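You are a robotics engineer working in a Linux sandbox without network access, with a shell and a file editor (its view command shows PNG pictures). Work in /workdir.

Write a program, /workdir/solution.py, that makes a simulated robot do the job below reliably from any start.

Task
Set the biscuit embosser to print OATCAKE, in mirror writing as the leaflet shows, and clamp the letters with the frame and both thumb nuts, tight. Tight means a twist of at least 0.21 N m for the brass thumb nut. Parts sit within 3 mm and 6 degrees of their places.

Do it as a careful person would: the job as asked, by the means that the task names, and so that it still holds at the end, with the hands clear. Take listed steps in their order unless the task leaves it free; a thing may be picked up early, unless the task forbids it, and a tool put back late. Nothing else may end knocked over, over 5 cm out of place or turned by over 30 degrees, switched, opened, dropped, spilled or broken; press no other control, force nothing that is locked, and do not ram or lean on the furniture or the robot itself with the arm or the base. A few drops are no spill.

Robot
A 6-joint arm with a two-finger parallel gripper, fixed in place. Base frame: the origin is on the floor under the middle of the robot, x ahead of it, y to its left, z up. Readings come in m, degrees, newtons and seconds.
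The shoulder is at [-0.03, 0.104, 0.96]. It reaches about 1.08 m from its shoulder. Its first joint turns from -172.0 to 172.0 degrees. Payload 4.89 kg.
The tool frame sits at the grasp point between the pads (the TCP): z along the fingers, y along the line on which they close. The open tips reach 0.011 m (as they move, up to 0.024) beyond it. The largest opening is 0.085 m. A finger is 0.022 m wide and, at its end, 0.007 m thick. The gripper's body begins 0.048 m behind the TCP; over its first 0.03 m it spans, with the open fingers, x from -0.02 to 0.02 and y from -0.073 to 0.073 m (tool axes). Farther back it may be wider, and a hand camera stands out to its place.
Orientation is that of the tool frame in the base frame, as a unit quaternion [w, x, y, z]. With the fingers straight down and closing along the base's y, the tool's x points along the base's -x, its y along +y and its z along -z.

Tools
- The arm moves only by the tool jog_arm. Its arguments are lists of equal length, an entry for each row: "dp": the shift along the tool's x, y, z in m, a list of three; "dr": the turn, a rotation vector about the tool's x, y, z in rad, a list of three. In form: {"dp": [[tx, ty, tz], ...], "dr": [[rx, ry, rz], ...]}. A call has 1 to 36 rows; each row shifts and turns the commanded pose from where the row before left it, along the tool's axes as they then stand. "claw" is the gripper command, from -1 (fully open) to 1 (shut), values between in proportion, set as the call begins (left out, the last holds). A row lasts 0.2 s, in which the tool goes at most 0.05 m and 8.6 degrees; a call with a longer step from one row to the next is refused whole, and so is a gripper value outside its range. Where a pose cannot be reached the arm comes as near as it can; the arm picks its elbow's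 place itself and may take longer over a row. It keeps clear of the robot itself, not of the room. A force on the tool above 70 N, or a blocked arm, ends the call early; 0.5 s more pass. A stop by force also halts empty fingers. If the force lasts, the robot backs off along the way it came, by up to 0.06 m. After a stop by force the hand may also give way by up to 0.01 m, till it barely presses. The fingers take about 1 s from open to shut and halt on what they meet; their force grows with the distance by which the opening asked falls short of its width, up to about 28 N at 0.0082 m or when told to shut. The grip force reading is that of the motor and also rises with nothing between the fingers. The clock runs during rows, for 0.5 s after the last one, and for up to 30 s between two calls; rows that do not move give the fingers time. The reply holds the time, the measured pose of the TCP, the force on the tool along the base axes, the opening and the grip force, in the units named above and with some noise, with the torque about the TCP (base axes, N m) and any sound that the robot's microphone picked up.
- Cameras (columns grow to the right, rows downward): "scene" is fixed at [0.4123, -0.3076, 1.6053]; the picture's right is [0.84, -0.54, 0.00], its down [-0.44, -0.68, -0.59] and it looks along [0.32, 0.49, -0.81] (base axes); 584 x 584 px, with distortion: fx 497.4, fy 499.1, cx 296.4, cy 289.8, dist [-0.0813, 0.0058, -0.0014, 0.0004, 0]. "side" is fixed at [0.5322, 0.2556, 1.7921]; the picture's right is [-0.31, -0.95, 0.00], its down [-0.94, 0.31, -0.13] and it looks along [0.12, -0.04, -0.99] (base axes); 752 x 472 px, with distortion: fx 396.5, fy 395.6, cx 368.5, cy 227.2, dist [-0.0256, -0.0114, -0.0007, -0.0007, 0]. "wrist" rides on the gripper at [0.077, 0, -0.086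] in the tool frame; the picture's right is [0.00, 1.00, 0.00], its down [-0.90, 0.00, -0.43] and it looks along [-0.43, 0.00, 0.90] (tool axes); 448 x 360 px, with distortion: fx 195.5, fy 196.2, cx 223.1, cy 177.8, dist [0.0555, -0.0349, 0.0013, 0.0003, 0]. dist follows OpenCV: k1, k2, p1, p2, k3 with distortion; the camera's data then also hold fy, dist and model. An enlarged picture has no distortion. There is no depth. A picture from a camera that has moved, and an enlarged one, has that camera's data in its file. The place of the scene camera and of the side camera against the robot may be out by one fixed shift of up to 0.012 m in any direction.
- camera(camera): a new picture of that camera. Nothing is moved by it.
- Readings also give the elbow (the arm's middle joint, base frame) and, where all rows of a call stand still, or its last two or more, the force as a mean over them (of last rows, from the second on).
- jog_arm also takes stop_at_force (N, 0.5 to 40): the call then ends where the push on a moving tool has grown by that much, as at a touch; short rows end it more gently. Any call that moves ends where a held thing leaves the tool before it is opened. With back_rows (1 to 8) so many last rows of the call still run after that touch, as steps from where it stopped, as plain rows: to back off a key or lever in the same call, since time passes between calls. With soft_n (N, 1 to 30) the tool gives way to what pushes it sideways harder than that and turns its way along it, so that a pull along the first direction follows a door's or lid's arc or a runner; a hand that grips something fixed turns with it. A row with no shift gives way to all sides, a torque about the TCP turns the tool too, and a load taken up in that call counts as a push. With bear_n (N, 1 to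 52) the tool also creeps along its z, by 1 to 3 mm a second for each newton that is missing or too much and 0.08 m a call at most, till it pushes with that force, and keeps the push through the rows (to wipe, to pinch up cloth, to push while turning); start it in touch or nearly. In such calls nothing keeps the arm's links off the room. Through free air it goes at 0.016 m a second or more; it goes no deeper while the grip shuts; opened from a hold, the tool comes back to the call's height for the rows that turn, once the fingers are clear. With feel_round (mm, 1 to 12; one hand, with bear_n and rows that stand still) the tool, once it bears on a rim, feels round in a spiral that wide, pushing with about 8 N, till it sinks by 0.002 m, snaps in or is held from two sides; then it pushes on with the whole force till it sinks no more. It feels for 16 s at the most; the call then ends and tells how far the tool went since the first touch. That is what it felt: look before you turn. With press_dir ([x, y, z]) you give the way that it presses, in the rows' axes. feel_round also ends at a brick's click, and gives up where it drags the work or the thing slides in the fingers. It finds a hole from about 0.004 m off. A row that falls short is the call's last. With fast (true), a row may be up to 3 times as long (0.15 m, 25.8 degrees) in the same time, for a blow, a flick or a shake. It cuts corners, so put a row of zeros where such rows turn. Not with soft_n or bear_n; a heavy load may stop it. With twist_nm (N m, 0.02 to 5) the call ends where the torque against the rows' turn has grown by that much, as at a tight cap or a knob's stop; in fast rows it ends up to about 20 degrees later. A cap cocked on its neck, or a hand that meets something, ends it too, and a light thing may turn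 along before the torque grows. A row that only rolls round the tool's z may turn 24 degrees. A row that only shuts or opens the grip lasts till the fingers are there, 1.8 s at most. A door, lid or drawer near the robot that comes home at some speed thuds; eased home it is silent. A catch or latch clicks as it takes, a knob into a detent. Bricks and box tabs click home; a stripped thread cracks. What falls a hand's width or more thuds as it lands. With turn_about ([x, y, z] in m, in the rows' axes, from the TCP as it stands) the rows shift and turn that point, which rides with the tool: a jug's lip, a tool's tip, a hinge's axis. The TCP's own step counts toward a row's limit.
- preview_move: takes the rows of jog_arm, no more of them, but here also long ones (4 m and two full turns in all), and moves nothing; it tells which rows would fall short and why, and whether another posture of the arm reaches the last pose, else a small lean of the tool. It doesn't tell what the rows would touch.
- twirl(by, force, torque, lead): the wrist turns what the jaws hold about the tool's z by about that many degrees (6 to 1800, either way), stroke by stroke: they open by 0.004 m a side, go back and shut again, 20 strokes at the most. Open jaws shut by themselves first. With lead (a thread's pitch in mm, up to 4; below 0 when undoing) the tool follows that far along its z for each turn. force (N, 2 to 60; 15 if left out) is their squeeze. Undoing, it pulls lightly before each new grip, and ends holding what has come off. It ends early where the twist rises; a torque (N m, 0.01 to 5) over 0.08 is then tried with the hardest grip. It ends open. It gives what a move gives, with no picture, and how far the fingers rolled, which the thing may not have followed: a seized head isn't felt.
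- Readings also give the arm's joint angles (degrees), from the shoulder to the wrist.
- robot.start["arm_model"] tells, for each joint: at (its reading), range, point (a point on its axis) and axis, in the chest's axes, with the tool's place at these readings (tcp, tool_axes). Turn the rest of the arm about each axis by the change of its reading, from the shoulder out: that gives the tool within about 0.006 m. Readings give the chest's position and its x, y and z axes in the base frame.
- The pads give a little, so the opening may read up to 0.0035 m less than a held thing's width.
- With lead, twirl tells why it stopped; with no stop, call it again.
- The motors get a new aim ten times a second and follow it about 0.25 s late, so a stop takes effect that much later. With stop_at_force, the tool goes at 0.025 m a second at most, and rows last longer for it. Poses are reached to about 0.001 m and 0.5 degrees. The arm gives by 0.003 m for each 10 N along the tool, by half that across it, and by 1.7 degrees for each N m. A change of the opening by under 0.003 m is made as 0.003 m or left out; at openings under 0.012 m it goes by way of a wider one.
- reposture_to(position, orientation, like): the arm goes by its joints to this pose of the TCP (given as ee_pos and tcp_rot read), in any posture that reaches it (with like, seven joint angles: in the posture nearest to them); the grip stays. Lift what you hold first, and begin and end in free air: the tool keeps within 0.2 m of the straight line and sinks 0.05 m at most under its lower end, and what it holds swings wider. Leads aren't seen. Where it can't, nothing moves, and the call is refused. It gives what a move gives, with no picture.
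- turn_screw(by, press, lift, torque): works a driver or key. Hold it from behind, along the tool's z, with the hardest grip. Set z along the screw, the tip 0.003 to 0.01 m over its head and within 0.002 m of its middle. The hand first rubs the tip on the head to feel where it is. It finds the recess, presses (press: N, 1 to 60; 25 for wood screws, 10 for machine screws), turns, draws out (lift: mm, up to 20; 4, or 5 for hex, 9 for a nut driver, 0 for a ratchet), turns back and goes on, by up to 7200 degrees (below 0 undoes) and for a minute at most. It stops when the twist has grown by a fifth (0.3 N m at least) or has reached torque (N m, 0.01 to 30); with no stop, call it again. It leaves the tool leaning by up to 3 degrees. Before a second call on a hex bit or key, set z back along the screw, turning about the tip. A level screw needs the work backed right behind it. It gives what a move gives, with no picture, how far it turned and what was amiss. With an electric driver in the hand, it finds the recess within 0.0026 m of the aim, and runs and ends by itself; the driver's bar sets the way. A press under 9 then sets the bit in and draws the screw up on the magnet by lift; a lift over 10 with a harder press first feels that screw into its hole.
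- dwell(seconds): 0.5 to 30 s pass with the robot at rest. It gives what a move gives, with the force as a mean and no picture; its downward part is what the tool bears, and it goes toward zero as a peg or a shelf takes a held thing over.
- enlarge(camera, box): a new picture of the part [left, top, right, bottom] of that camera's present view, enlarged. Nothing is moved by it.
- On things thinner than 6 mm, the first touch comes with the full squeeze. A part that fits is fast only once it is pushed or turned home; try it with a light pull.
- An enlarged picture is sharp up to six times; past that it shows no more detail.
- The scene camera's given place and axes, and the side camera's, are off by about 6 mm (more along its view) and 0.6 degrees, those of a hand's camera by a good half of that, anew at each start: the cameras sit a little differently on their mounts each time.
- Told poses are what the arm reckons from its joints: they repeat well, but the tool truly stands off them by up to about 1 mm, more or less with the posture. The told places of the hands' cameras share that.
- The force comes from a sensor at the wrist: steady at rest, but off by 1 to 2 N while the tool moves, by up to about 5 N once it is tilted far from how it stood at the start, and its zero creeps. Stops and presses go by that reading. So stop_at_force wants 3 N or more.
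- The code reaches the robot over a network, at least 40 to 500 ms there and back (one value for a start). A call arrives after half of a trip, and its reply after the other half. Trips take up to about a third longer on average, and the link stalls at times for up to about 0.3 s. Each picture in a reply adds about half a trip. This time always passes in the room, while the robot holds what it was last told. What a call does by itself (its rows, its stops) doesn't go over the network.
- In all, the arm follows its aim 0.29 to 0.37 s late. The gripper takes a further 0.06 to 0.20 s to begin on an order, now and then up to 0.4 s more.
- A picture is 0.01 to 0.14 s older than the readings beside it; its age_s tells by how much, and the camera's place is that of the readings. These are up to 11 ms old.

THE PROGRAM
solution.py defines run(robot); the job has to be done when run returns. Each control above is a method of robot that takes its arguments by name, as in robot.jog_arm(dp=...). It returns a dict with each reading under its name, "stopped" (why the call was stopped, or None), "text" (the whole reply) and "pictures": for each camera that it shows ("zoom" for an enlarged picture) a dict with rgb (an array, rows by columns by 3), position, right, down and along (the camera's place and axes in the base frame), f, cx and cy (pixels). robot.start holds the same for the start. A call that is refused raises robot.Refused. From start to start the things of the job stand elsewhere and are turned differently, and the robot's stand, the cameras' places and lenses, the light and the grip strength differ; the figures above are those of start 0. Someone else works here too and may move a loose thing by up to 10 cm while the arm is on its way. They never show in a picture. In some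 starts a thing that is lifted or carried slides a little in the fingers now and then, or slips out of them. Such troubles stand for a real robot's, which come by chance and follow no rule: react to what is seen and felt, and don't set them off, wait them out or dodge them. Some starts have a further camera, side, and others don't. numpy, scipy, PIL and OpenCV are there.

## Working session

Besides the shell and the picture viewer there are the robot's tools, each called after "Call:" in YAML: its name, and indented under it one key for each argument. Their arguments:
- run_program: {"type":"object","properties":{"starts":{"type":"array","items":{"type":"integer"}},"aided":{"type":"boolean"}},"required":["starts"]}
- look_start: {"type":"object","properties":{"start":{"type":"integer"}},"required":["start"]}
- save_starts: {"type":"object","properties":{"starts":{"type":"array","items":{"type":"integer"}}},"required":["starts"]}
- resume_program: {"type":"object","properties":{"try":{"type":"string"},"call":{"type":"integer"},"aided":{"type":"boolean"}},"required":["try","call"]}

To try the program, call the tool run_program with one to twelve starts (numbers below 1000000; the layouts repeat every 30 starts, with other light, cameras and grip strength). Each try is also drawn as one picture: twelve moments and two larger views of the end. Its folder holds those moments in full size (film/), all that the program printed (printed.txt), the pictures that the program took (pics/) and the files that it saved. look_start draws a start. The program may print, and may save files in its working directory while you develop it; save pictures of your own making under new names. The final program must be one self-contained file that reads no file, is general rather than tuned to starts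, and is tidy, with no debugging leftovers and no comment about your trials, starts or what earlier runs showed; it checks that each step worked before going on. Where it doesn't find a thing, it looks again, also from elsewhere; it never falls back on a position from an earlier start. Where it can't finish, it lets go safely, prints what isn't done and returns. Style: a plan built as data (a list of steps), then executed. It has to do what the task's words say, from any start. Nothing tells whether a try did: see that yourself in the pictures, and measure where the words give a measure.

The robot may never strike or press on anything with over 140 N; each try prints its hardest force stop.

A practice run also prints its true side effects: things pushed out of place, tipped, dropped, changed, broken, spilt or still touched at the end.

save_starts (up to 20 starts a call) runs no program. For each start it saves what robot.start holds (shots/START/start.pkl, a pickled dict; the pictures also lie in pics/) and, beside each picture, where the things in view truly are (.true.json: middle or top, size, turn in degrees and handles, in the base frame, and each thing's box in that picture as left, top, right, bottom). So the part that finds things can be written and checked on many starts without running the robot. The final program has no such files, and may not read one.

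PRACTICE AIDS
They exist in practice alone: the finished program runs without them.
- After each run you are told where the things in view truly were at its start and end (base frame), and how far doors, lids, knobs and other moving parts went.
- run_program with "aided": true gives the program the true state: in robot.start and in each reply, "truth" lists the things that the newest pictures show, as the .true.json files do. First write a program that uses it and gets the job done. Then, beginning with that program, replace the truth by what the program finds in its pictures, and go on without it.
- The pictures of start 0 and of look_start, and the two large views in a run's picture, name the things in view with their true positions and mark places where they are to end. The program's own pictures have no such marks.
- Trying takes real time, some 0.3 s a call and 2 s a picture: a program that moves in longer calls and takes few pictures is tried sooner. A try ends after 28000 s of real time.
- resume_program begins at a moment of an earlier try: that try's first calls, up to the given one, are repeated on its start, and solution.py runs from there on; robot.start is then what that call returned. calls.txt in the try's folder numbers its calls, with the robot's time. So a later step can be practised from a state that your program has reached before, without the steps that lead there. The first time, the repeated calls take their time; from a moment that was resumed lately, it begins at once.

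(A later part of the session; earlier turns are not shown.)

```bash
cd /workdir; cat src/p0_head.py src/p1_shapes.py src/p2_vision.py
```

```text
"""Sets the biscuit embosser to print OATCAKE and clamps the letters.

The wrist camera is calibrated on the spot, and every part is measured by
fitting its known shape to enlarged pictures.  The job is the list of steps
that make_plan() builds; each step is checked before the next one begins.
Lengths are in metres and angles in radians unless a name says otherwise.
"""
from collections import Counter
from dataclasses import dataclass
from functools import lru_cache
from itertools import combinations, islice, product

import cv2
import numpy as np
from scipy.spatial.transform import Rotation

MM = 1e-3
DEG = np.pi / 180
X, Y, Z = np.eye(3)


class Trouble(Exception):
    """An action did not work out; the step may be tried again."""


# ---------------------------------------------------------------- poses

def turn(vector):
    """The 4x4 pose that only turns, by a rotation vector."""
    pose = np.eye(4)
    pose[:3, :3] = cv2.Rodrigues(np.asarray(vector, float))[0]
    return pose


def shift(vector):
    """The 4x4 pose that only shifts."""
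    pose = np.eye(4)
    pose[:3, 3] = vector
    return pose


def from_axes(x, z, origin=(0, 0, 0)):
    """The pose with this z axis whose x axis is as near to x as can be."""
    z = unit(z)
    x = unit(x - z * (x @ z))
    pose = shift(origin)
    pose[:3, :3] = np.column_stack([x, np.cross(z, x), z])
    return pose


def level_pose(origin, yaw):
    return shift(origin) @ turn(Z * yaw)


def inverse(pose):
    result = np.eye(4)
    result[:3, :3] = pose[:3, :3].T
    result[:3, 3] = -pose[:3, :3].T @ pose[:3, 3]
    return result


def apply(pose, points):
    return np.asarray(points) @ pose[:3, :3].T + pose[:3, 3]


def unit(vectors):
    vectors = np.asarray(vectors, float)
    return vectors / np.maximum(np.linalg.norm(vectors, axis=-1, keepdims=True), 1e-12)


def rotation_vector(pose):
    return Rotation.from_matrix(pose[:3, :3]).as_rotvec()


def gap(a, b):
    """Distance and angle between two poses."""
    step = inverse(a) @ b
    return np.linalg.norm(step[:3, 3]), np.linalg.norm(rotation_vector(step))


def between(a, b, share):
    """The pose that lies this share of the straight way from a to b."""
    step = inverse(a) @ b
    return a @ shift(share * step[:3, 3]) @ turn(share * rotation_vector(step))


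def yaw_of(pose):
    return np.arctan2(pose[1, 0], pose[0, 0])


def tilt_of(pose):
    return np.arccos(np.clip(pose[2, 2], -1, 1))


def heading(angle):
    return np.array([np.cos(angle), np.sin(angle), 0.0])


# ---------------------------------------------------------------- shapes

WHITE, RED, STEEL, GREEN, BRASS, BLUE, HOLE, BLACK = range(8)


class Shape:
    """A rigid body of convex prisms: (outline, bottom, top, colour), in mm."""

    def __init__(self, prisms, spacing=1.5, bevel=0.0):
        self.bevel = bevel * MM
        normals, offsets, self.first_face, corners, edges = [], [], [], [], []
        for outline, low, high, colour in prisms:
            outline, low, high, count = np.asarray(outline, float) * MM, low * MM, high * MM, len(outline)
            under = np.column_stack([outline, np.full(count, low)])
            over = np.column_stack([outline, np.full(count, high)])
            sides = unit(np.cross(np.roll(under, -1, 0) - under, Z))
            self.first_face.append(len(offsets))
            normals += [*sides, Z, -Z]
            offsets += [*np.sum(sides * under, 1), high, -low]
            corners += [*under, *over]
            for i in range(count):
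                j = (i + 1) % count
                edges += [(over[i], over[j], sides[i], Z, colour),
                          (under[i], under[j], sides[i], -Z, colour),
                          (under[j], over[j], sides[i], sides[j], colour)]
        self.normals, self.offsets, self.corners = np.array(normals), np.array(offsets), np.array(corners)
        self.colours = np.array([prism[3] for prism in prisms])
        self.corner_colours = np.repeat(self.colours, [2 * len(prism[0]) for prism in prisms])
        self.middle = (self.corners.min(0) + self.corners.max(0)) / 2
        self.radius = np.linalg.norm(self.corners - self.middle, axis=1).max()
        self._sample_edges(edges, spacing * MM)

    def _sample_edges(self, edges, spacing):
        rows = []
        for number, (start, end, left, right, colour) in enumerate(edges):
            length = np.linalg.norm(end - start)
            if length < 0.3 * MM:
                continue
            count = max(1, round(length / spacing))
            for share in (np.arange(count) + 0.5) / count:
                rows.append([*(start + share * (end - start)), *((end - start) / length),
                             *left, *right, colour, number])
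        rows = np.array(rows)
        self.edge_points, self.edge_ways = rows[:, 0:3], rows[:, 3:6]
        self.edge_faces = rows[:, 6:9], rows[:, 9:12]
        self.edge_colours, self.edge_numbers = rows[:, 12].astype(int), rows[:, 13].astype(int)

    def distance(self, points):
        """A lower bound on each point's distance from the body; below 0 inside."""
        beyond = points @ self.normals.T - self.offsets
        return np.maximum.reduceat(beyond, self.first_face, axis=1).min(1)

    def cast(self, origin, rays):
        """Range (inf for a miss), colour and face normal where each ray first hits."""
        slope = rays @ self.normals.T
        slope[np.abs(slope) < 1e-9] = 1e-9
        crossing = (self.offsets - self.normals @ origin) / slope
        entering = np.where(slope < 0, crossing, -np.inf)
        enters = np.maximum.reduceat(entering, self.first_face, axis=1)
        leaves = np.minimum.reduceat(np.where(slope > 0, crossing, np.inf), self.first_face, axis=1)
        enters[(enters > leaves) | (enters < 0)] = np.inf
        ranges = enters.min(1)
        return ranges, self.colours[enters.argmin(1)], self.normals[(entering == ranges[:, None]).argmax(1)]


def box(xs, ys, zs, colour):
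    (x0, x1), (y0, y1) = sorted(xs), sorted(ys)
    return [(x0, y0), (x1, y0), (x1, y1), (x0, y1)], min(zs), max(zs), colour


def disc(x, radius, zs, colour, sides=16):
    angles = np.arange(sides) * 2 * np.pi / sides
    return np.column_stack([x + radius * np.cos(angles), radius * np.sin(angles)]), *zs, colour


def stroke(start, end):
    """One raised bar of a letter."""
    way = unit(np.subtract(end, start))
    side = 1.4 * np.array([-way[1], way[0]])
    start, end = start - 0.75 * way, end + 0.75 * way
    return [start - side, end - side, end + side, start + side], 28, 31, RED


# The mirrored letters as lines on a block's face, in mm, with y towards the letter's top.
GLYPHS = {
    "O": [[(-3.1, 9.1), (3.1, 9.1), (6.9, 4.5), (6.9, -4.5), (3.1, -9.1), (-3.1, -9.1), (-6.9, -4.5),
           (-6.9, 4.5), (-3.1, 9.1)]],
    "A": [[(-6.9, -9.1), (0, 9.1), (6.9, -9.1)], [(-4.4, -3.2), (4.4, -3.2)]],
    "T": [[(-7, 9.1), (7, 9.1)], [(0, 9.1), (0, -9.1)]],
    "C": [[(-6.9, 5.2), (-3.3, 9.1), (3.3, 9.1), (6.9, 4.5), (6.9, -4.5), (3.3, -9.1), (-3.3, -9.1),
           (-6.9, -5.2)]],
    "K": [[(6.2, 9.1), (6.2, -9.1)], [(6.2, -1.5), (-6.3, 9.1)], [(1.7, 2.8), (-6.9, -9.1)]],
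    "E": [[(-6.3, 9.1), (6.2, 9.1), (6.2, -9.1), (-6.3, -9.1)], [(6.2, 0), (-3.6, 0)]],
    "L": [[(5.5, 9.1), (5.5, -9.1), (-6.3, -9.1)]],
    "R": [[(6.2, -9.1), (6.2, 9.1), (-3.5, 9.1), (-6.2, 6.2), (-6.2, 2.3), (-3.6, 0), (6.2, 0)],
          [(-0.4, 0), (-6.6, -9.1)]],
}
POCKET_PITCH, POCKET_FLOOR, POCKET_RIM = 26.0, 12.0, 20.0
STUD_X, STUD_TOP = 112.0, 48.0
FOOT_HEIGHT, BLOCK_HEIGHT, FRAME_THICKNESS, NUT_HEIGHT = 10.0, 31.0, 6.0, 16.0
BOARD = 390.0, 170.0, 10.0    # half length, half width, thickness
REST_Y, REST_HEIGHT = -110.0, 14.0    # the frame's rests on the board
WORD = "OATCAKE"
PARTS = [*WORD, "frame", "nut", "nut"]


def block_prisms(lines):
    body = [box((-11, 11), (-18, 18), (0, FOOT_HEIGHT), WHITE), box((-11, 11), (-13, 13), (FOOT_HEIGHT, 28), WHITE)]
    return body + [stroke(*pair) for line in lines for pair in zip(line, line[1:])]


def bed_prisms():
    walls = POCKET_FLOOR, POCKET_RIM
    prisms = [box((-130, 130), (-30, 30), (0, POCKET_FLOOR), STEEL)]
    for sign in (-1, 1):
        prisms += [box((-130, 130), (sign * 18.8, sign * 30), walls, STEEL),
                   box((sign * 89.6, sign * 130), (-18.8, 18.8), walls, STEEL),
                   disc(sign * STUD_X, 4, (POCKET_RIM, STUD_TOP), STEEL)]
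    for x in (np.arange(6) - 2.5) * POCKET_PITCH:
        prisms.append(box((x - 1.4, x + 1.4), (-18.8, 18.8), walls, STEEL))
    return prisms


def frame_prisms():
    prisms = []
    for sign in (-1, 1):
        prisms += [box((-92, 92), (sign * 14, sign * 26), (0, FRAME_THICKNESS), GREEN),
                   box((sign * 92, sign * 128), (-26, 26), (0, FRAME_THICKNESS), GREEN),
                   disc(sign * STUD_X, 5, (FRAME_THICKNESS, FRAME_THICKNESS + 0.02), HOLE)]
    return prisms


SHAPES = {letter: Shape(block_prisms(lines), 1.0, 0.5) for letter, lines in GLYPHS.items()}
SHAPES.update(
    blank=Shape(block_prisms([]), 1.0, 0.5),
    bed=Shape(bed_prisms(), 2.0, 0.5),
    frame=Shape(frame_prisms(), 2.0, 0.3),
    nut=Shape([disc(0, 15.08, (5, NUT_HEIGHT), BRASS, 12), disc(0, 8, (0, 5), BRASS),
               disc(0, 4.3, (NUT_HEIGHT, NUT_HEIGHT + 0.02), HOLE), disc(0, 4.3, (-0.02, 0), HOLE)], 1.0),
    stud=Shape([disc(0, 4, (-18, 0), STEEL)], 1.0, 0.8),
    lump=Shape([disc(0, 24, (0, 34), WHITE, 8)], 5.0),
    rests=Shape([box((x - 6, x + 6), (REST_Y - 36, REST_Y + 36), (0, REST_HEIGHT), BLUE) for x in (-100, 100)], 4.0),
    board=Shape([box((-BOARD[0], BOARD[0]), (-BOARD[1], BOARD[1]), (-BOARD[2], 0), BLUE)], 8.0, 2.0),
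    table=Shape([box((-900, 900), (-600, 600), (-100, -BOARD[2]), WHITE),
                 box((-900, -560), (-600, 600), (-100, 90), WHITE),
                 box((560, 900), (-600, 600), (-100, 90), WHITE)], 200.0),
    leaflet=Shape([box((-250, 250), (0, 120), (-20, 345), WHITE)], 20.0))


@dataclass(eq=False)
class Thing:
    """A body and its pose in the base frame.  Every part's origin is under its middle."""
    kind: str
    pose: np.ndarray
    seat: np.ndarray = None    # its pose on the bed, once it is fitted
    twist: float = 0.0         # how tight a nut has been turned, in N m

    @property
    def shape(self):
        return SHAPES[self.kind]

    @property
    def body(self):
        return self.shape, self.pose

    @property
    def middle(self):
        return apply(self.pose, self.shape.middle)

    @property
    def corners(self):
        return apply(self.pose, self.shape.corners)


def tip_reach(opening):
    """How far the finger tips stand beyond the TCP; the fingers swing on links."""
    return np.sqrt(0.0571 ** 2 - (opening / 2 - 0.0049) ** 2) - 0.0325


@lru_cache(maxsize=None)
def hand_shape(opening_mm):
    """The gripper and its camera in the tool frame."""
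    half, tip = opening_mm / 2, tip_reach(opening_mm * MM) / MM
    prisms = [box((-20, 20), (-42, 42), (-100, -48), BLACK), disc(0, 42, (-190, -95), BLACK, 8),
              box((64, 90), (-14, 14), (-105, -80), BLACK), box((38, 101), (-14, 14), (-130, -92), BLACK),
              box((-56, -20), (-22, 22), (-130, -84), BLACK)]
    for sign in (-1, 1):
        prisms += [box((-11, 11), (sign * half, sign * (half + 7)), (tip - 38, tip), BLACK),
                   box((-8, 8), (sign * (half + 7), sign * (half + 14)), (tip - 38, tip - 4), BLACK),
                   box((-18, 18), (sign * half, sign * (half + 35)), (tip - 62, tip - 38), BLACK),
                   box((-20, 20), (sign * 20, sign * 73), (-105, tip - 62), BLACK)]
    return Shape(prisms, 5.0)


# ---------------------------------------------------------------- pictures

class Lens:
    """What is known about a camera beyond what its pictures tell."""

    def __init__(self):
        self.mount = np.eye(4)
        self.gains = np.ones(3, np.float32)

    def balance(self, view):
        """Takes the pale table top, which fills much of a wide view, as grey."""
        pixels = view.rgb.reshape(-1, 3)
        brightness = pixels.sum(1)
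        low, high = np.percentile(brightness, (60, 85))
        self.gains = np.float32(190 / np.median(pixels[(brightness >= low) & (brightness <= high)], axis=0))


def camera_pose(picture):
    pose = shift(picture["position"])
    axes = np.column_stack([picture[axis] for axis in ("right", "down", "along")])
    pose[:3, :3] = Rotation.from_matrix(axes).as_matrix()
    return pose


class View:
    """An enlarged picture, and the bodies (shape, pose) that were in its way."""

    def __init__(self, picture, lens, hand=None):
        self.lens, self.told = lens, camera_pose(picture)
        self.f, self.centre = picture["f"], np.array([picture["cx"], picture["cy"]])
        self.rgb = cv2.GaussianBlur(np.asarray(picture["rgb"], np.float32), (0, 0), 0.8)
        self.size = np.array(self.rgb.shape[1::-1])
        self.hand = [hand] if hand else []

    @property
    def pose(self):
        return self.told @ self.lens.mount

    @property
    def origin(self):
        return self.pose[:3, 3]

    def project(self, points):
        local = apply(inverse(self.pose), points)
        return self.centre + self.f * local[..., :2] / np.maximum(local[..., 2:], 1e-6)

    def rays(self, pixels):
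        flat = (np.asarray(pixels, float) - self.centre) / self.f
        return unit(np.concatenate([flat, np.ones_like(flat[..., :1])], -1) @ self.pose[:3, :3].T)

    def on_level(self, pixels, z):
        rays = self.rays(pixels)
        return self.origin + rays * (z - self.origin[2]) / rays[..., 2:]

    def pixel_size(self, points):
        return apply(inverse(self.pose), points)[..., 2] / self.f

    def inside(self, pixels, margin=0):
        return np.all((pixels >= margin) & (pixels <= self.size - 1 - margin), axis=-1)

    def shows(self, points, margin=0):
        """Which of the points lie in the picture and not behind the hand."""
        points = np.atleast_2d(points)
        ranges = cast(self.hand, self.origin, unit(points - self.origin))[0]
        return self.inside(self.project(points), margin) & (ranges > np.linalg.norm(points - self.origin, axis=1))

    def mask(self, colour):
        r, g, b = np.moveaxis(self.rgb * self.lens.gains + 4, -1, 0)
        warm, yellow = r / g, g / b
        return {RED: (warm > 1.42) & (yellow < 1.35) & (r > g + 15),
                BRASS: (yellow > 1.42) & (warm > 1.0) & (warm < 1.8) & (g > b + 10),
                GREEN: (warm < 0.82) & (yellow > 1.03),
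                BLUE: (warm < 0.9) & (yellow < 0.9)}[colour]

    def covered(self, clouds, margin):
        """The pixels within the hulls of the point clouds, or within a margin (m) round them."""
        mask = np.zeros(self.rgb.shape[:2], np.uint8)
        for points in clouds:
            if len(points) and self.pixel_size(points).min() > 0.02 / self.f:
                hull = cv2.convexHull(np.int32(np.round(self.project(points))))
                cv2.fillConvexPoly(mask, hull, 1)
                cv2.polylines(mask, [hull], True, 1, 1 + int(2 * margin / self.pixel_size(points).mean()))
        return mask > 0


def sample(image, pixels):
    """The image at fractional pixels, given as a grid (rows, columns, 2)."""
    return cv2.remap(np.asarray(image, np.float32), np.asarray(pixels, np.float32), None, cv2.INTER_LINEAR)


def cast(bodies, origin, rays):
    """Range, colour and normal of each ray's first hit among bodies (shape, pose)."""
    ranges, colours, normals = np.full(len(rays), np.inf), np.full(len(rays), -1), np.zeros((len(rays), 3))
    for shape, pose in bodies:
        towards = apply(pose, shape.middle) - origin
        near = np.nonzero(np.linalg.norm(np.cross(rays, towards), axis=1) < shape.radius)[0]
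        if len(near):
            hit, colour, normal = shape.cast(apply(inverse(pose), origin), rays[near] @ pose[:3, :3])
            first = hit < ranges[near]
            near = near[first]
            ranges[near], colours[near], normals[near] = hit[first], colour[first], normal[first] @ pose[:3, :3].T
    return ranges, colours, normals


# ---------------------------------------------------------------- fitting a shape to pictures

# The mix of r, g and b that rises on entering a patch of each colour.
COLOUR_STEP = {RED: (0.9, -0.9, 0.0), GREEN: (-0.5, 1.5, -1.0)}


class Outline:
    """The points on a body's edges that one view ought to show."""

    def __init__(self, view, shape, pose, others):
        self.view = view
        points = apply(pose, shape.edge_points)
        pixel = np.median(view.pixel_size(points))
        rays = unit(points - view.origin)
        across = np.cross(rays, shape.edge_ways @ pose[:3, :3].T)
        kept = np.nonzero(view.inside(view.project(points), 4) & (np.linalg.norm(across, axis=1) > 0.3))[0]
        hidden = cast([(shape, pose), *others, *view.hand], view.origin, rays[kept])[0]
        kept = kept[hidden > np.linalg.norm(points[kept] - view.origin, axis=1) - 0.15 * MM]
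        points, across, own = points[kept], unit(across[kept]), shape.edge_colours[kept]

        step = across * max(0.4 * MM, 1.5 * pixel)
        (range_a, colour_a, normal_a), (range_b, colour_b, normal_b) = (
            cast([(shape, pose)], view.origin, unit(points + sign * step - view.origin)) for sign in (1, -1))
        border = (colour_a != colour_b) & ((colour_a == own) | (colour_b == own))
        jump = np.abs(np.minimum(range_a, 9) - np.minimum(range_b, 9)) > 4 * MM
        fold = (colour_a == own) & (colour_b == own) & (jump | (np.sum(normal_a * normal_b, 1) < 0.7))
        coloured = np.isin(own, list(COLOUR_STEP))
        useful = (border & ((own != WHITE) | ((colour_a != RED) & (colour_b != RED)))) | (fold & ~coloured)
        for sign in (4, -4):
            beside = unit(points + sign * step - view.origin)
            useful &= cast(view.hand, view.origin, beside)[0] > np.linalg.norm(points - view.origin, axis=1)

        local = across @ pose[:3, :3]
        left, right = (faces[kept] for faces in shape.edge_faces)
        outward = local * np.sign(np.sum(local * (left + right), 1))[:, None]
        grazing = (np.sum(outward * left, 1) > 0) & (np.sum(outward * right, 1) > 0)
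        rounding = np.where(grazing[:, None], outward, unit(left + right)) - (left + right)
        rounding[np.sum(left * right, 1) > 0.5] = 0
        self.points = (shape.edge_points[kept] + shape.bevel * rounding)[useful]
        self.across = (local * np.where(colour_b == own, -1, 1)[:, None])[useful]
        self.colours, self.numbers = own[useful], shape.edge_numbers[kept][useful]
        self.weights = np.where(coloured, 1.0, np.where(border, 0.6, 0.25))[useful]

    def search(self, pose, reach, slip=(0, 0)):
        """Looks across each edge, up to reach (m) to either side, for the step that shows it."""
        view, points = self.view, apply(pose, self.points)
        pixels = view.project(points)
        self.normals = unit(view.project(points + 1e-4 * self.across @ pose[:3, :3].T) - pixels)
        pixels = pixels + slip
        span = max(2.5, reach / np.median(view.pixel_size(points)))
        offsets = np.linspace(-span, span, 2 * int(min(span * 1.5, 30)) + 1)
        lines = pixels[:, None] + offsets[:, None] * self.normals[:, None]
        step = max(0.75, offsets[1] - offsets[0]) * self.normals[:, None]
        rise = (sample(view.rgb, lines + step) - sample(view.rgb, lines - step)) * view.lens.gains
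        smooth, count = rise.copy(), np.ones(len(rise))
        for by in (-1, 1):
            same = np.roll(self.numbers, by) == self.numbers
            smooth[same] += np.roll(rise, by, 0)[same]
            count += same
        smooth /= count[:, None, None]
        strength = np.linalg.norm(smooth, axis=2) / 1.7
        for colour, mix in COLOUR_STEP.items():
            strength[self.colours == colour] = np.maximum(smooth[self.colours == colour] @ np.float32(mix), 0)
        strength[~view.inside(lines, 2)] = 0
        peaks = (strength[:, 1:-1] >= strength[:, :-2]) & (strength[:, 1:-1] > strength[:, 2:])
        appeal = peaks * np.sqrt(strength[:, 1:-1]) * np.exp(-(offsets[1:-1] / span) ** 2)
        best, rows = appeal.argmax(1) + 1, np.arange(len(points))
        before, top, after = (strength[rows, best + i] for i in (-1, 0, 1))
        vertex = np.clip(0.5 * (before - after) / np.minimum(before - 2 * top + after, -1e-6), -0.5, 0.5)
        self.found = pixels + (offsets[best] + vertex * (offsets[1] - offsets[0]))[:, None] * self.normals
        light = np.clip((sample(view.rgb, lines) * view.lens.gains).max((1, 2)) / 110, 0.4, 1)
        self.trust = (appeal.max(1) > 0) * np.clip((top / light - 2.0) / 6.0, 0, 1)

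    def residuals(self, pose, slip=(0, 0)):
        """Misfit in pixels, and its slopes for a twist of the body and of the camera."""
        view, points = self.view, apply(pose, self.points)
        local = apply(inverse(view.pose), points)
        misfit = np.sum((view.project(points) + slip - self.found) * self.normals, 1)
        depth = -np.sum(self.normals * local[:, :2], 1) / local[:, 2]
        slope = np.column_stack([self.normals, depth]) * view.f / local[:, 2:]
        in_body = slope @ view.pose[:3, :3].T @ pose[:3, :3]
        return (misfit, np.hstack([in_body, np.cross(self.points, in_body)]),
                -np.hstack([slope, np.cross(local, slope)]))


# How far a fit may stray from its guess: shifts along, then turns about, the body's x, y and z.
FREE = (0.02, 0.02, 0.02, 0.5, 0.5, 0.5)
LEVEL = (0.02, 0.02, 0.02, 1e-6, 1e-6, 0.5)
SLIDING = (0.02, 0.02, 1e-7, 1e-6, 1e-6, 0.5)
MOUNT_PLAY = (3 * MM,) * 3 + (0.5 * DEG,) * 3
POSE_SCATTER = 0.15 * MM


def twist_of(pose):
    return np.concatenate([pose[:3, 3], rotation_vector(pose)])


def fit(shape, guess, views, others=(), play=FREE, reaches=(3, 1.5, 0.8, 0.5), calibrate=False):
    """Moves a shape onto its edges in the views, searching as far as each of reaches (mm) in turn.

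    Returns the pose and the share of its edges that were found there.  With
    calibrate, the mount of the views' camera is fitted as well.
    """
    pose, lens, slips = guess.copy(), views[0].lens, np.zeros((len(views), 2))
    scatter = [POSE_SCATTER / view.pixel_size(apply(guess, shape.middle)) for view in views]
    stiffness = np.concatenate([play, MOUNT_PLAY if calibrate else [1e-9] * 6, np.repeat(scatter, 2)]) ** -2.0
    outlines = []
    for stage, reach in enumerate(reaches):
        if stage == 0 or reaches[stage - 1] > 1:
            outlines = [(i, Outline(view, shape, pose, others)) for i, view in enumerate(views)]
            outlines = [(i, outline) for i, outline in outlines if len(outline.points) >= 8]
        if not outlines:
            return guess, 0.0
        for _ in range(2):
            for i, outline in outlines:
                outline.search(pose, reach * MM, slips[i])
            for _ in range(3):
                strayed = np.concatenate([twist_of(inverse(guess) @ pose), twist_of(lens.mount) * calibrate,
                                          slips.ravel()])
                normal, pull = np.diag(stiffness), stiffness * strayed
                for i, outline in outlines:
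                    misfit, body, camera = outline.residuals(pose, slips[i])
                    slopes = np.zeros((len(misfit), len(stiffness)))
                    slopes[:, :12] = np.hstack([body, camera])
                    slopes[:, 12 + 2 * i:14 + 2 * i] = outline.normals
                    scale = max(0.7, 0.3 * reach * MM / POSE_SCATTER * scatter[i])
                    weights = outline.weights * outline.trust / (1 + (misfit / scale) ** 2) / scale ** 2 / 4
                    normal += slopes.T @ (slopes * weights[:, None])
                    pull += slopes.T @ (weights * misfit)
                size = np.sqrt(np.diag(normal))
                step = -np.linalg.solve(normal / np.outer(size, size), pull / size) / size
                pose = pose @ shift(step[:3]) @ turn(step[3:6])
                if calibrate:
                    lens.mount = lens.mount @ shift(step[6:9]) @ turn(step[9:12])
                slips += step[12:].reshape(-1, 2)
    found = total = 0.0
    for i, outline in outlines:
        allowed = max(1.0, 0.3 * MM / POSE_SCATTER * scatter[i])
        close = np.abs(outline.residuals(pose, slips[i])[0]) < allowed
        found += np.sum(outline.weights * outline.trust * close)
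        total += np.sum(outline.weights)
    return pose, found / total
```

```bash
cd /workdir; cat src/p3_arm.py src/p4_find.py src/p5_bench.py
```

```text
# ---------------------------------------------------------------- the arm

FINGERS_DOWN = np.diag([-1.0, 1.0, -1.0, 1.0])
STILL = np.eye(4)
WIDEST = 0.085
SIGHT = 12 * DEG    # from the tool's axis to the middle of the camera's free view


def tool_pose(reply):
    pose = shift(reply["ee_pos"])
    pose[:3, :3] = Rotation.from_quat(np.roll(reply["tcp_rot"], -1)).as_matrix()
    return pose


class Linkage:
    """The arm's geometry: a turret, two links in an upright plane and an offset wrist."""

    def __init__(self, start):
        model = start["arm_model"]
        points, side = np.array(model["point"]) + start["chest position"], np.array(model["axis"][1])
        self.shoulder = points[0]
        self.links = [np.linalg.norm(np.cross(points[i] - points[j], side)) for i, j in ((3, 1), (4, 3))]
        self.offset = (points[5] - points[0]) @ side
        self.knuckle = (points[5] - points[6]) @ model["axis"][5]
        self.hand = (points[6] - points[5]) @ model["axis"][6] + np.linalg.norm(
            np.add(model["tcp"], start["chest position"]) - points[6])
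        self.roll_limit = (model["range"][6][1] - 6) * DEG

    def solve(self, pose):
        """The turret's angle, the last joint's angle, the reach to spare and the wrist's three centres."""
        last = apply(pose, -self.hand * Z)
        out = last - self.shoulder
        turret = np.arctan2(out[1], out[0]) - np.arcsin(self.offset / max(np.hypot(*out[:2]), self.offset))
        side = heading(turret + np.pi / 2)
        axis = unit(np.cross(side, pose[:3, 2]))
        middle = last + self.knuckle * axis
        first = middle - self.offset * side
        roll = np.arctan2(np.cross(axis, pose[:3, 0]) @ pose[:3, 2], axis @ pose[:3, 0])
        return turret, roll, sum(self.links) - np.linalg.norm(first - self.shoulder), np.array([first, middle, last])

    def reaches(self, pose, spare=0.006, roll_spare=0.0):
        _, roll, left, _ = self.solve(pose)
        return left > spare and abs(roll) < self.roll_limit - roll_spare

    def outward(self, point):
        return unit((point - self.shoulder) * (1, 1, 0))

    def split(self, pose):
        """A tool orientation as a lean (rotation vector) and a yaw that the last joint can unwind to."""
        lean = np.cross(-Z, pose[:3, 2])
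        lean = unit(lean) * np.arctan2(np.linalg.norm(lean), -pose[2, 2])
        yaw = yaw_of(turn(-lean) @ pose @ FINGERS_DOWN)
        turret, roll, _, _ = self.solve(pose)
        return lean, yaw + 2 * np.pi * np.round((turret - roll - yaw) / (2 * np.pi))

    def swing(self, start, end, share):
        """A pose on the way from start to end that keeps within the last joint's range."""
        (lean_a, yaw_a), (lean_b, yaw_b) = self.split(start), self.split(end)
        return (shift(start[:3, 3] + share * (end[:3, 3] - start[:3, 3])) @ turn(lean_a + share * (lean_b - lean_a))
                @ turn(Z * (yaw_a + share * (yaw_b - yaw_a))) @ FINGERS_DOWN)


class Arm:
    """Turns poses into rows of jog_arm and takes the wrist camera's pictures."""

    def __init__(self, robot):
        self.robot, self.linkage, self.lens = robot, Linkage(robot.start), Lens()
        self.read(robot.start)
        self.aim, self.readings = self.pose, 1
        picture = robot.start["pictures"]["wrist"]
        self.camera = inverse(self.pose) @ camera_pose(picture)
        self.f, self.centre = picture["f"], np.array([picture["cx"], picture["cy"]])
        self.picture_size = np.array(picture["rgb"].shape[1::-1])

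    def read(self, reply):
        self.pose, self.opening, self.grip_force = tool_pose(reply), reply["gripper_width"], reply["gripper_force"]
        self.force, self.torque = np.array(reply["wrist_force"]), np.array(reply["ft_torque"])
        return reply

    def rows(self, steps, **options):
        """Runs rows given as relative poses; returns why they ended early, if they did."""
        for first in range(0, len(steps), 36):
            dp, dr = np.hsplit(np.array([twist_of(step) for step in steps[first:first + 36]]), 2)
            reply = self.read(self.robot.jog_arm(dp=dp.tolist(), dr=dr.tolist(), **options))
            if reply["stopped"] or "bear_n" in options:
                self.aim, self.readings = self.pose, 0
                return reply["stopped"]
            for row in zip(dp, dr):
                self.aim = self.aim @ shift(row[0]) @ turn(row[1])
        return None

    def move(self, *poses, stride=0.04, rest=False, **options):
        """Goes through the poses in straight lines.  A rest, in free air, improves the reckoned aim."""
        way = [self.aim]
        for pose in poses:
            start = way[-1]
            distance, angle = gap(start, pose)
            count = int(max(distance / stride, angle / (8 * DEG))) + 1
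            way += [between(start, pose, (i + 1) / count) for i in range(count)]
        stopped = self.rows([inverse(a) @ b for a, b in zip(way, way[1:])] + [STILL] * 2 * rest, **options)
        if rest and not stopped:
            self.readings += 1
            self.aim = between(self.aim, self.pose, max(1 / self.readings, 0.25))
        return stopped

    def roll(self, angle, pace, **options):
        """Gives the fingers time for their order, then rolls about the tool's axis by pace for each row."""
        count = int(abs(angle) / pace) + 1
        return self.rows([STILL] + [turn(Z * angle / count)] * count, **options)

    def set_opening(self, opening):
        self.rows([STILL], claw=claw_for(opening))

    def look(self, points=None):
        """An enlarged picture of the points, or else of all that the wrist camera sees."""
        low, size = np.zeros(2), self.picture_size
        if points is not None:
            local = apply(inverse(self.pose @ self.camera @ self.lens.mount), points)
            pixels = np.clip(self.centre + self.f * local[:, :2] / np.maximum(local[:, 2:], 0.01), 0, size)
            span = size * np.clip((np.ptp(pixels, axis=0) / size).max(), 1 / 6, 1)
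            low, size = np.clip((pixels.min(0) + pixels.max(0) - span) / 2, 0, size - span), span
        reply = self.robot.enlarge(camera="wrist", box=[int(round(edge)) for edge in (*low, *(low + size))])
        return View(reply["pictures"]["zoom"], self.lens, (hand_shape(round(self.opening / MM)), self.pose))

    def viewpoint(self, point, ray, distance, yaw):
        """The tool pose from which the camera sees the point along the ray, clear of the fingers."""
        tool = turn(Z * yaw) @ FINGERS_DOWN
        sight = tool[:3, :3] @ [-np.sin(SIGHT), 0, np.cos(SIGHT)]
        tool = turn(unit(np.cross(sight, ray)) * np.arccos(np.clip(sight @ ray, -1, 1))) @ tool
        return shift(point - distance * ray - (tool @ self.camera)[:3, 3]) @ tool


def claw_for(opening):
    return float(np.clip(1 - 2 * opening / WIDEST, -1, 1))


# ---------------------------------------------------------------- finding things

MAP_CELL = 2 * MM


def patches(mask, least, bridge=0):
    """The pixels (column, row) of each patch of the mask, largest first; small gaps are bridged."""
    grown = cv2.dilate(mask.astype(np.uint8), np.ones((2 * bridge + 1,) * 2, np.uint8))
    labels = cv2.connectedComponents(grown)[1] * mask
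    sizes = np.bincount(labels.ravel())[1:]
    return [np.argwhere(labels == i + 1)[:, ::-1] for i in np.argsort(-sizes) if sizes[i] >= least]


def oblong(points):
    """Pose, length and width of the least rectangle round level points; its x points to the right."""
    middle, sides, angle = cv2.minAreaRect(np.float32(points[:, :2] / MM))
    yaw = angle * DEG + (np.pi / 2 if sides[1] > sides[0] else 0)
    return level_pose([middle[0] * MM, middle[1] * MM, points[0, 2]], yaw % np.pi - np.pi), max(sides), min(sides)


def find_board(view):
    """The board's known size tells its height."""
    for pixels in patches(view.mask(BLUE), 1500):
        if not view.inside(pixels, 2).all():
            continue
        _, length, width = oblong(view.on_level(pixels, view.origin[2] - 1))
        if abs(width / length * BOARD[0] / BOARD[1] - 1) < 0.15:
            guess = oblong(view.on_level(pixels, view.origin[2] - 2 * BOARD[0] / length))[0]
            pose, score = fit(SHAPES["board"], guess, [view], play=LEVEL, reaches=(12, 6, 3))
            if score > 0.4:
                return pose
    return None


def top_view(views, masks, board, height):
    """A map of the masks at a height over the board, and each of its cells in the board's frame."""
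    steps = np.arange(-260, 260) * MAP_CELL
    cells = np.stack([*np.meshgrid(steps, steps), np.full((len(steps),) * 2, height)], -1)
    pixels = [view.project(apply(board, cells)) for view in views]
    seen = sum(view.inside(where) for view, where in zip(views, pixels))
    return sum(sample(mask, where) for mask, where in zip(masks, pixels)) / np.maximum(seen, 1), cells


def find_frame(views, board):
    green, cells = top_view(views, [view.mask(GREEN) for view in views], board, 0.018)
    near = (abs(cells[..., 0]) < (BOARD[0] + 60) * MM) & (cells[..., 1] < BOARD[1] * MM)
    for patch in patches((green > 0.4) & near, 500, 3):
        guess, length, width = oblong(apply(board, cells[patch[:, 1], patch[:, 0]]))
        if abs(length - 256) < 30 and width < 80:
            return guess @ shift(-Z * FRAME_THICKNESS * MM)
    return None


def find_bed(views, board):
    """The bed is where a bar of its size covers most of what is neither board nor frame."""
    other, cells = top_view(views, [~(view.mask(BLUE) | view.mask(GREEN)) for view in views], board, 0.018)
    other[(abs(cells[..., :2]) > (np.array(BOARD[:2]) - 5) * MM).any(-1)] = 0
    best, found = 0.5, None
    for angle in np.arange(-90, 90, 1.5) * DEG:
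        points = apply(turn(Z * angle), cells)
        cover = sample(other, (points - cells[0, 0])[..., :2] / MAP_CELL)
        merit = 2 * cv2.blur(cover, (130, 30)) - 1.25 * cv2.blur(cover, (140, 42))
        if merit.max() > best:
            best, found = merit.max(), board @ level_pose(points.reshape(-1, 3)[merit.argmax()] * (1, 1, 0), angle)
    return found


# A nut's flats may stand at any angle, and the bed's many parallel edges are easily taken for one another.
FIRST_TRIES = {"nut": [turn(Z * angle * DEG) for angle in (0, 10, 20)],
               "bed": [shift(np.array(by) * MM) for by in (0 * X, -3 * X, 3 * X, -2 * Y, 2 * Y)]}


def fit_thing(kind, guess, views, others, play, reaches=(3, 1.5, 0.8, 0.5)):
    """As fit(), but the best of a few tries where one could mislead."""
    return max((fit(SHAPES[kind], guess @ step, views, others, play, reaches)
                for step in FIRST_TRIES.get(kind, [np.eye(4)])), key=lambda result: result[1])


def orientations(tilts, spins):
    """Rotations whose z axes spread evenly over the tilts, each spun about its z (all in degrees)."""
    poses = [turn(heading(side) * tilt * DEG) for tilt in tilts
             for side in np.linspace(0, 2 * np.pi, max(1, round(22 * np.sin(tilt * DEG))), endpoint=False)]
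    return np.array([pose @ turn(Z * spin * DEG) for pose in poses for spin in spins])


def into_outlines(corners, rotations, sightings, ground=None):
    """Shifts each rotation of the corners so that their hull fills the sighted patches (view, pixels).

    Returns the poses and their misfits.  With a ground, the origins lie on that level.
    """
    normals, offsets = [], []
    for (view, pixels), angle in product(sightings, np.arange(12) * np.pi / 6):
        way = heading(angle)[:2]
        extreme = pixels[(pixels @ way).argmax()] + 0.5 * way
        normals.append(unit(np.cross(*view.rays([extreme + (-way[1], way[0]), extreme]))))
        offsets.append(normals[-1] @ view.origin)
    normals = np.array(normals)
    room = offsets - (normals @ rotations[:, :3, :3] @ corners.T).max(2)
    poses = rotations.copy()
    if ground is None:
        poses[:, :3, 3] = room @ np.linalg.pinv(normals).T
    else:
        poses[:, :2, 3] = (room - ground * normals[:, 2]) @ np.linalg.pinv(normals[:, :2]).T
        poses[:, 2, 3] = ground
    return poses, np.abs(room - poses[:, :3, 3] @ normals.T).mean(1)


def likeness(letter, poses, sightings):
    """For each pose, how well the letter's strokes agree with the red in the views."""
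    face = np.array(list(product(np.linspace(-9, 9, 13), np.linspace(-12, 12, 17), [29.5]))) * MM
    ink = (SHAPES[letter].distance(face) < 0.3 * MM).astype(float)
    points = face @ np.swapaxes(poses[:, :3, :3], 1, 2) + poses[:, None, :3, 3]
    total = 0
    for view, _ in sightings:
        red = sample(view.mask(RED), view.project(points))
        facing = np.sum(unit(view.origin - poses[:, :3, 3]) * poses[:, :3, 2], 1) > 0.15
        total += facing * (red @ (ink - ink.mean())) / (red.std(1) + 0.05) / (ink.std() * len(ink))
    return total / len(sightings)


def guesses_for(colour, sightings, ground):
    """The likeliest (kind, pose) for patches of a colour: upright on the ground, or else in any pose."""
    tilts = [0] if ground is not None else range(0, 181, 15)
    if colour == RED:
        rotations = orientations([tilt for tilt in tilts if tilt < 130], range(0, 360, 10))
        sightings, ranked = sorted(sightings, key=lambda sighting: -len(sighting[1]))[:2], []
        for letter in GLYPHS:
            poses = into_outlines(SHAPES[letter].corners[16:], rotations, sightings, ground)[0]
            merit = likeness(letter, poses, sightings)
            ranked += [(merit[i], letter, poses[i]) for i in np.argsort(-merit)[:1 if len(tilts) == 1 else 3]]
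        return [entry[1:] for entry in sorted(ranked, key=lambda entry: -entry[0])[:3 if len(tilts) == 1 else 8]]
    kind, spins = ("nut", [0]) if colour == BRASS else ("blank", range(0, 180, 15))
    subsets = [sightings] if len(sightings) < 3 else combinations(sightings, len(sightings) - 1)
    guesses = []
    for subset in subsets:
        poses, misfit = into_outlines(SHAPES[kind].corners, orientations(tilts, spins), subset, ground)
        guesses += [(misfit[i], kind, poses[i]) for i in np.argsort(misfit)[:3]]
    return [entry[1:] for entry in sorted(guesses, key=lambda entry: entry[0])[:6]]


def identify(colour, sightings, views, others, ground=None):
    """The thing that best explains the sighted patches, and its score."""
    play = FREE if ground is None else SLIDING
    results = [(kind, *fit_thing(kind, guess, views, others, play))
               for kind, guess in guesses_for(colour, sightings, ground)]
    kind, pose, score = max(results, key=lambda result: result[2])
    return Thing(kind, pose), score


# ---------------------------------------------------------------- the bench and what is in the way

CRUISE = 0.060    # above the board, clear of the studs and the nuts on them


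def separation(a, b, enough=0.02):
    """The distance between two bodies (shape, pose), as far as it is under enough."""
    least = enough
    for (shape, pose), (other, other_pose) in ((a, b), (b, a)):
        points = apply(inverse(other_pose) @ pose, shape.edge_points)
        points = points[((points > other.corners.min(0) - enough) & (points < other.corners.max(0) + enough)).all(1)]
        if len(points):
            least = min(least, other.distance(points).min())
    return least


def lowest(bodies):
    return min(apply(pose, shape.corners)[:, 2].min() for shape, pose in bodies)


def square(point, half):
    return point + np.array(list(product((-half, half), (-half, half), [0])))


class Bench:
    """The board, the things on and round it, and the room that they leave."""

    def __init__(self, board, linkage):
        self.board, self.linkage, self.things = Thing("board", board), linkage, []

    @property
    def level(self):
        return self.board.pose[2, 3]

    @property
    def fixtures(self):
        """The leaflet leans back from the board's far edge."""
        board = self.board.pose
        leaflet = board @ shift(Y * BOARD[1] * MM) @ turn(-X * 37 * DEG)
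        return [self.board, Thing("table", board), Thing("rests", board), Thing("leaflet", leaflet)]

    @property
    def bed(self):
        return self.one("bed")

    def one(self, kind):
        return next((thing for thing in self.things if thing.kind == kind), None)

    def fitted(self):
        return [thing for thing in self.things if thing.seat is not None]

    def loose_parts(self):
        return [thing for thing in self.things if thing.seat is None and thing.kind in PARTS + ["blank"]]

    def at_seat(self, seat):
        return next((thing for thing in self.fitted() if gap(thing.seat, seat)[0] < 0.0095), None)

    def missing(self):
        """The kinds of things that the job needs and that have not been found; a blank may be any letter."""
        found = Counter(thing.kind for thing in self.things)
        lacking = list((Counter(PARTS + ["bed"]) - found).elements())
        letters = [kind for kind in lacking if kind in GLYPHS]
        return [kind for kind in lacking if kind not in GLYPHS] + letters[found["blank"]:]

    def bodies(self, *left_out):
        return [thing.body for thing in self.things if thing not in left_out]

    def put_bed(self, pose):
        self.bed.pose = pose
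        for thing in self.fitted():
            thing.pose = pose @ thing.seat

    def inset(self, points):
        """How far inside the board's edge the points lie."""
        return (np.multiply(BOARD[:2], MM) - abs(apply(inverse(self.board.pose), points)[..., :2])).min(-1)

    def ground_at(self, point):
        return self.level - (BOARD[2] * MM if self.inset(point) < 0 else 0)

    def in_work_area(self, point):
        """On the table round the board, but not on the leaflet with its printed parts."""
        x, y, _ = apply(inverse(self.board.pose), point) / MM
        return abs(x) < BOARD[0] + 110 and -BOARD[1] - 170 < y < BOARD[1] + (0 if abs(x) < 240 else 100)

    def room(self, body, *left_out):
        """The body's distance from the nearest thing or fixture."""
        middle = apply(body[1], body[0].middle)
        return min((separation(body, other.body) for other in self.things + self.fixtures if other not in left_out
                    and np.linalg.norm(other.middle - middle) < body[0].radius + other.shape.radius + 0.02),
                   default=0.02)

    def hand_room(self, tool, opening, *left_out):
        """As room(), for the hand; nothing where the arm cannot reach or its wrist would be in the way."""
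        if not self.linkage.reaches(tool):
            return -1.0
        wrist = self.linkage.solve(tool)[3]
        if wrist[:, 2].min() < self.level + 0.10 or any(
                other.shape.distance(apply(inverse(other.pose), wrist)).min() < 0.085 for other in self.fixtures):
            return -1.0
        return self.room((hand_shape(round(opening / MM)), tool), *left_out)

    def free_spots(self, thing, kept_clear=()):
        """Places on the board within easy reach and with room all round, the nearest to the thing first."""
        spots = apply(self.board.pose, list(product(np.arange(-0.36, 0.37, 0.02), np.arange(-0.14, 0.15, 0.02), [0])))
        spots = spots[np.linalg.norm((spots - self.linkage.shoulder)[:, :2], axis=1) < sum(self.linkage.links) + 0.03]
        for shape, pose in [*self.bodies(thing), *kept_clear, (SHAPES["rests"], self.board.pose)]:
            spots = spots[shape.distance(apply(inverse(pose), spots + 0.01 * Z)) > 0.045]
        return spots[np.argsort(np.linalg.norm(spots - thing.middle, axis=1))]
```

```bash
cd /workdir; cat src/p6_eyes.py
```

```text
# ---------------------------------------------------------------- getting about and looking

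# Where the camera looks for the board, in the base frame: the point, the slant and the distance.
LOOKOUTS = [((0.80, 0.15, 0.75), 24, 0.62), ((0.75, -0.2, 0.75), 20, 0.7), ((0.65, 0.45, 0.75), 20, 0.7),
            ((0.55, 0.1, 0.75), 8, 0.75)]
# Views of one spot: the bearing from straight out and the slant in degrees, and the distance.
ROUND = [(-135, 42, 0.2), (-45, 42, 0.2), (45, 42, 0.2), (135, 42, 0.2)]
CALIBRATION = [(0, 5, 0.28), (-100, 28, 0.17), (0, 52, 0.18), (0, -8, 0.17), (100, 28, 0.17)]


class Scout:
    """Moves the arm about above the bench and keeps the bench up to date."""

    def __init__(self, robot):
        self.arm = Arm(robot)
        self.linkage = self.arm.linkage
        self.bench = None
        self.held, self.hold = None, None    # the thing in the fingers and its pose in the tool frame

    def load(self, tool):
        """The bodies that move with the tool."""
        hand = [(hand_shape(round(self.arm.opening / MM)), tool)]
        return hand + ([(self.held.shape, tool @ self.hold)] if self.held else [])

    def lifted(self, tool):
        if self.bench is None:
            return tool
        return shift(Z * max(0, self.bench.level + CRUISE - lowest(self.load(tool)))) @ tool

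    def passable(self, tool):
        if self.bench is None:
            return self.linkage.reaches(tool)
        return self.bench.hand_room(tool, self.arm.opening, self.held) > 4 * MM

    def route(self, goal):
        """Poses that lead up, across and down to the goal; they bow towards the robot where they must."""
        start = self.arm.aim
        turned = np.abs(np.subtract(self.linkage.split(start)[1], self.linkage.split(goal)[1]))
        count = int(max(gap(start, goal)[0] / 0.038, max(gap(start, goal)[1], turned) / (7.4 * DEG))) + 1
        inward = -self.linkage.outward((start[:3, 3] + goal[:3, 3]) / 2)
        for bow in (0, 0.03, 0.07, 0.15):
            way = [self.lifted(shift(bow * np.sin(np.pi * share) * (inward + 0.4 * Z))
                               @ self.linkage.swing(start, goal, share)) for share in np.linspace(0, 1, count + 1)]
            if all(self.passable(pose) for pose in way[1:-1]):
                return [pose for pose, before in zip(way + [goal], [start] + way) if sum(gap(pose, before)) > 1e-4]
        raise Trouble("there is no free way for the arm")

    def travel(self, goal, opening=None):
        grip = {} if opening is None else {"claw": claw_for(opening)}
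        stopped = self.arm.move(*self.route(goal), stride=0.048, rest=True, **grip)
        if stopped:
            raise Trouble(f"the arm was stopped on its way ({stopped})")
        if self.held:
            self.held.pose = self.arm.pose @ self.hold

    def view_of(self, point, half, bearing, slant, distance, yaw=None):
        """Pictures a square round the point from about that bearing and slant, or from nearer the robot."""
        outward = self.linkage.outward(point)
        bearing = np.arctan2(outward[1], outward[0]) + bearing * DEG
        ray = heading(bearing) * np.sin(slant * DEG) - Z * np.cos(slant * DEG)
        for lean, back in product((0, 0.15, 0.3, 0.5, 0.8, 1.2), (0, 0.03, 0.06)):
            tool = self.arm.viewpoint(point, unit(ray + lean * outward), distance + back,
                                      bearing if yaw is None else yaw)
            if self.linkage.reaches(tool, 0.02) and self.passable(tool) and np.allclose(self.lifted(tool), tool):
                self.travel(tool, None if self.held else WIDEST)
                return self.arm.look(square(point, half))
        return None

    def views_of(self, point, half, stations):
        """Pictures of the point from the stations, in the order that turns the hand least."""
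        if self.linkage.solve(self.arm.aim)[1] < 0:
            stations = sorted(stations, key=lambda station: -station[0])
        views = [self.view_of(point, half, *station) for station in stations]
        return [view for view in views if view]




# ---------------------------------------------------------------- taking stock

TILES = [(x, -0.19) for x in (0.375, 0.125, -0.125, -0.375)] + [(x, 0.05) for x in (-0.375, -0.125, 0.125, 0.375)]
SWEEPS = [(0, 5), (70, 28), (-70, 28)]    # the bearing and slant of each look over the tiles


class Surveyor(Scout):
    """Finds the things of the job."""

    def survey(self):
        """Looks the whole bench over, and from other sides while something is missing."""
        if self.bench is None:
            self.first_look()
        for bearing, slant in SWEEPS:
            board = self.bench.board.pose
            views = [self.view_of(apply(board, (x, y, 0.01)), 0.14, bearing, slant, 0.37, yaw_of(board) + np.pi / 2)
                     for x, y in TILES]
            self.take_stock([view for view in views if view])
            if not self.bench.missing():
                return
        raise Trouble("not found: " + ", ".join(self.bench.missing()))

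    def first_look(self):
        """Finds the board, and calibrates the camera's mount on one end of the frame."""
        lens = self.arm.lens
        for point, slant, distance in LOOKOUTS:
            view = self.view_of(np.array(point), 0.5, 0, slant, distance, 0)
            if view is None:
                continue
            lens.balance(view)
            board = find_board(view)
            guess = None if board is None else find_frame([view], board)
            if guess is None:
                continue
            self.bench = Bench(board, self.linkage)
            views = self.views_of(apply(guess, (0.095, 0, 0.006)), 0.05, CALIBRATION)
            for play in (LEVEL, FREE) if len(views) > 3 else ():
                frame, score = fit(SHAPES["frame"], guess, views, (), play, (12, 7, 4, 2, 1, 0.6), calibrate=True)
                if score > 0.8:
                    board[2, 3] = frame[2, 3] - REST_HEIGHT * MM
                    return
                lens.mount = np.eye(4)
            self.bench = None
        raise Trouble("not found: the board with the frame on it")

    def take_stock(self, views):
        bench = self.bench
        board = fit(SHAPES["board"], bench.board.pose, views, play=LEVEL, reaches=(20, 10, 5, 2))[0]
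        if abs(board[2, 3] - bench.level) < 7 * MM:
            board[2, 3] = bench.level
        bench.board.pose = board
        bench.things = [thing for thing in bench.things if thing.kind == "bed" or thing.seat is not None]
        self.locate_frame(views)
        if not self.frame_fitted():
            self.locate_bed(views)
        self.locate_parts(RED, views)
        self.locate_parts(BRASS, views)
        if any(kind in GLYPHS for kind in bench.missing()):
            self.locate_parts(WHITE, views)

    def frame_fitted(self):
        return any(thing.kind == "frame" for thing in self.bench.fitted())

    def locate_frame(self, views):
        """A fitted frame shows where the bed under it is."""
        bench, known = self.bench, self.bench.one("frame")
        guess = find_frame(views, bench.board.pose)
        if guess is None:
            return
        tries = [fit(SHAPES["frame"], shift(Z * by * MM) @ guess, views, bench.bodies(known, bench.bed), play,
                     (8, 4, 2, 1)) for play, by in product((LEVEL, FREE), (0, 12))]
        pose, score = max(tries, key=lambda result: result[1] + 0.05 * (tilt_of(result[0]) < 0.1 * DEG))
        if known and abs(pose[2, 3] - known.pose[2, 3]) < 5 * MM:
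            half_turns = np.round((yaw_of(known.pose) - yaw_of(pose)) / np.pi)
            bench.put_bed(level_pose((*pose[:2, 3], bench.level), yaw_of(pose) + half_turns * np.pi
                                     - yaw_of(known.seat)))
        elif score > 0.4:
            bench.things = [thing for thing in bench.things if thing.kind not in ("frame", "nut")]
            bench.things.append(Thing("frame", pose))

    def locate_bed(self, views):
        """Finds the bed, takes the board's height from it and checks the blocks that were in it."""
        bench = self.bench
        guess = find_bed(views, bench.board.pose)
        if bench.bed is None and guess is None:
            return
        bed = bench.bed or Thing("bed", level_pose(guess[:3, 3], yaw_of(guess) % np.pi - np.pi))
        bench.things += [] if bench.bed else [bed]
        if guess is not None:
            guess = guess @ turn(Z * np.pi * np.round((yaw_of(bed.pose) - yaw_of(guess)) / np.pi))
            if gap(guess, bed.pose)[0] > 5 * MM or gap(guess, bed.pose)[1] > 3 * DEG:
                bench.put_bed(guess)
        close = self.bed_views()
        pose, score = fit_thing("bed", bed.pose, close + views, bench.bodies(bed), SLIDING)
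        pose = fit(bed.shape, pose, close + views, bench.bodies(bed), LEVEL, (1.5, 0.8, 0.5))[0]
        if score < 0.45 and not bench.fitted():
            bench.things.remove(bed)
            return
        bench.board.pose[2, 3] = pose[2, 3]
        bench.put_bed(pose)
        bench.things = [thing for thing in bench.things if thing.seat is None or self.in_place(thing, close)]

    def bed_views(self):
        views = [self.view_of(apply(self.bench.bed.pose, (x, 0, 0.025)), 0.075, bearing, 25, 0.2)
                 for x, bearing in ((-0.06, 60), (0.06, -60))]
        return [view for view in views if view]

    def in_place(self, thing, views):
        """Whether the views show a fitted thing where it belongs."""
        pose, score = fit_thing(thing.kind, thing.pose, views, self.bench.bodies(thing), SLIDING, (2.5, 1.2, 0.6))
        distance, angle = gap(pose, thing.pose)
        return score > 0.45 and distance < 2.5 * MM and (angle < 4 * DEG or thing.kind == "nut")

    def unexplained(self, view, colour, things):
        """Where the view shows the colour, but none of the things.  WHITE is whatever hides the board."""
        if colour != WHITE:
            clouds = [thing.corners[(thing.shape.corner_colours == colour) | (thing.kind == "lump")] for thing in things]
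            return view.mask(colour) & ~view.covered(clouds, 3 * MM)
        pixels = np.moveaxis(np.mgrid[:view.size[1], :view.size[0]][::-1], 0, -1)
        mask = (self.bench.inset(view.on_level(pixels, self.bench.level)) > 6 * MM) & ~view.mask(BLUE)
        mask &= ~view.covered([thing.corners for thing in things], 4 * MM)
        return cv2.morphologyEx(mask.astype(np.uint8), cv2.MORPH_OPEN, np.ones((11, 11), np.uint8)) > 0

    def locate_parts(self, colour, views):
        """Explains the patches of a colour, the largest first."""
        bench, dismissed, tried = self.bench, [], []
        height = bench.level + (0.022 if colour == RED else 0.008)
        for _ in range(2 * len(PARTS)):
            sightings = [(view, pixels, view.on_level(pixels.mean(0), height)) for view in views
                         for pixels in patches(self.unexplained(view, colour, bench.things + dismissed), 25, 2)]
            sightings = [sighting for sighting in sightings if bench.in_work_area(sighting[2])
                         and all(np.linalg.norm(sighting[2] - point) > 5 * MM for point in tried)]
            if not sightings:
                return
            view, pixels, point = max(sightings, key=lambda s: len(s[1]) * (0.1 + s[0].inside(s[1], 3).all()))
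            tried.append(point)
            thing, score = identify(colour, [(view, pixels)], [other for other in views if other.shows(point)],
                                    bench.bodies(), bench.ground_at(point))
            if score < 0.68 or colour == WHITE or not self.stands_free(thing):
                thing = self.inspect(colour, point)
            if thing:
                bench.things.append(thing)
            else:
                dismissed.append(Thing("lump", shift((*point[:2], bench.ground_at(point)))))

    def stands_free(self, thing):
        """Whether an upright thing is clear of the board's edge and of all that it might lean on."""
        insets = self.bench.inset(thing.corners)
        raised = shift(Z * 3 * MM) @ thing.pose
        return (insets.min() > 0 or insets.max() < -3 * MM) and self.bench.room((thing.shape, raised), thing) > 2 * MM

    def inspect(self, colour, point):
        """Identifies the thing near the point, in whatever pose, from all round."""
        bench, sightings = self.bench, []
        views = self.views_of(point, 0.04, ROUND)
        for view in views:
            sightings += [(view, pixels) for pixels in patches(self.unexplained(view, colour, bench.things), 60, 6)
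                          if np.linalg.norm(pixels.mean(0) - view.project(point)) * view.pixel_size(point) < 0.032][:1]
        if len(sightings) < 2:
            return None
        thing, score = identify(colour, sightings, views, bench.bodies())
        if score < 0.55:
            return None
        ground = bench.ground_at(thing.middle)
        if tilt_of(thing.pose) < 3 * DEG and abs(thing.pose[2, 3] - ground) < 2.5 * MM:
            upright = level_pose((*thing.pose[:2, 3], ground), yaw_of(thing.pose))
            thing.pose = fit_thing(thing.kind, upright, views, bench.bodies(), SLIDING)[0]
        return thing
```

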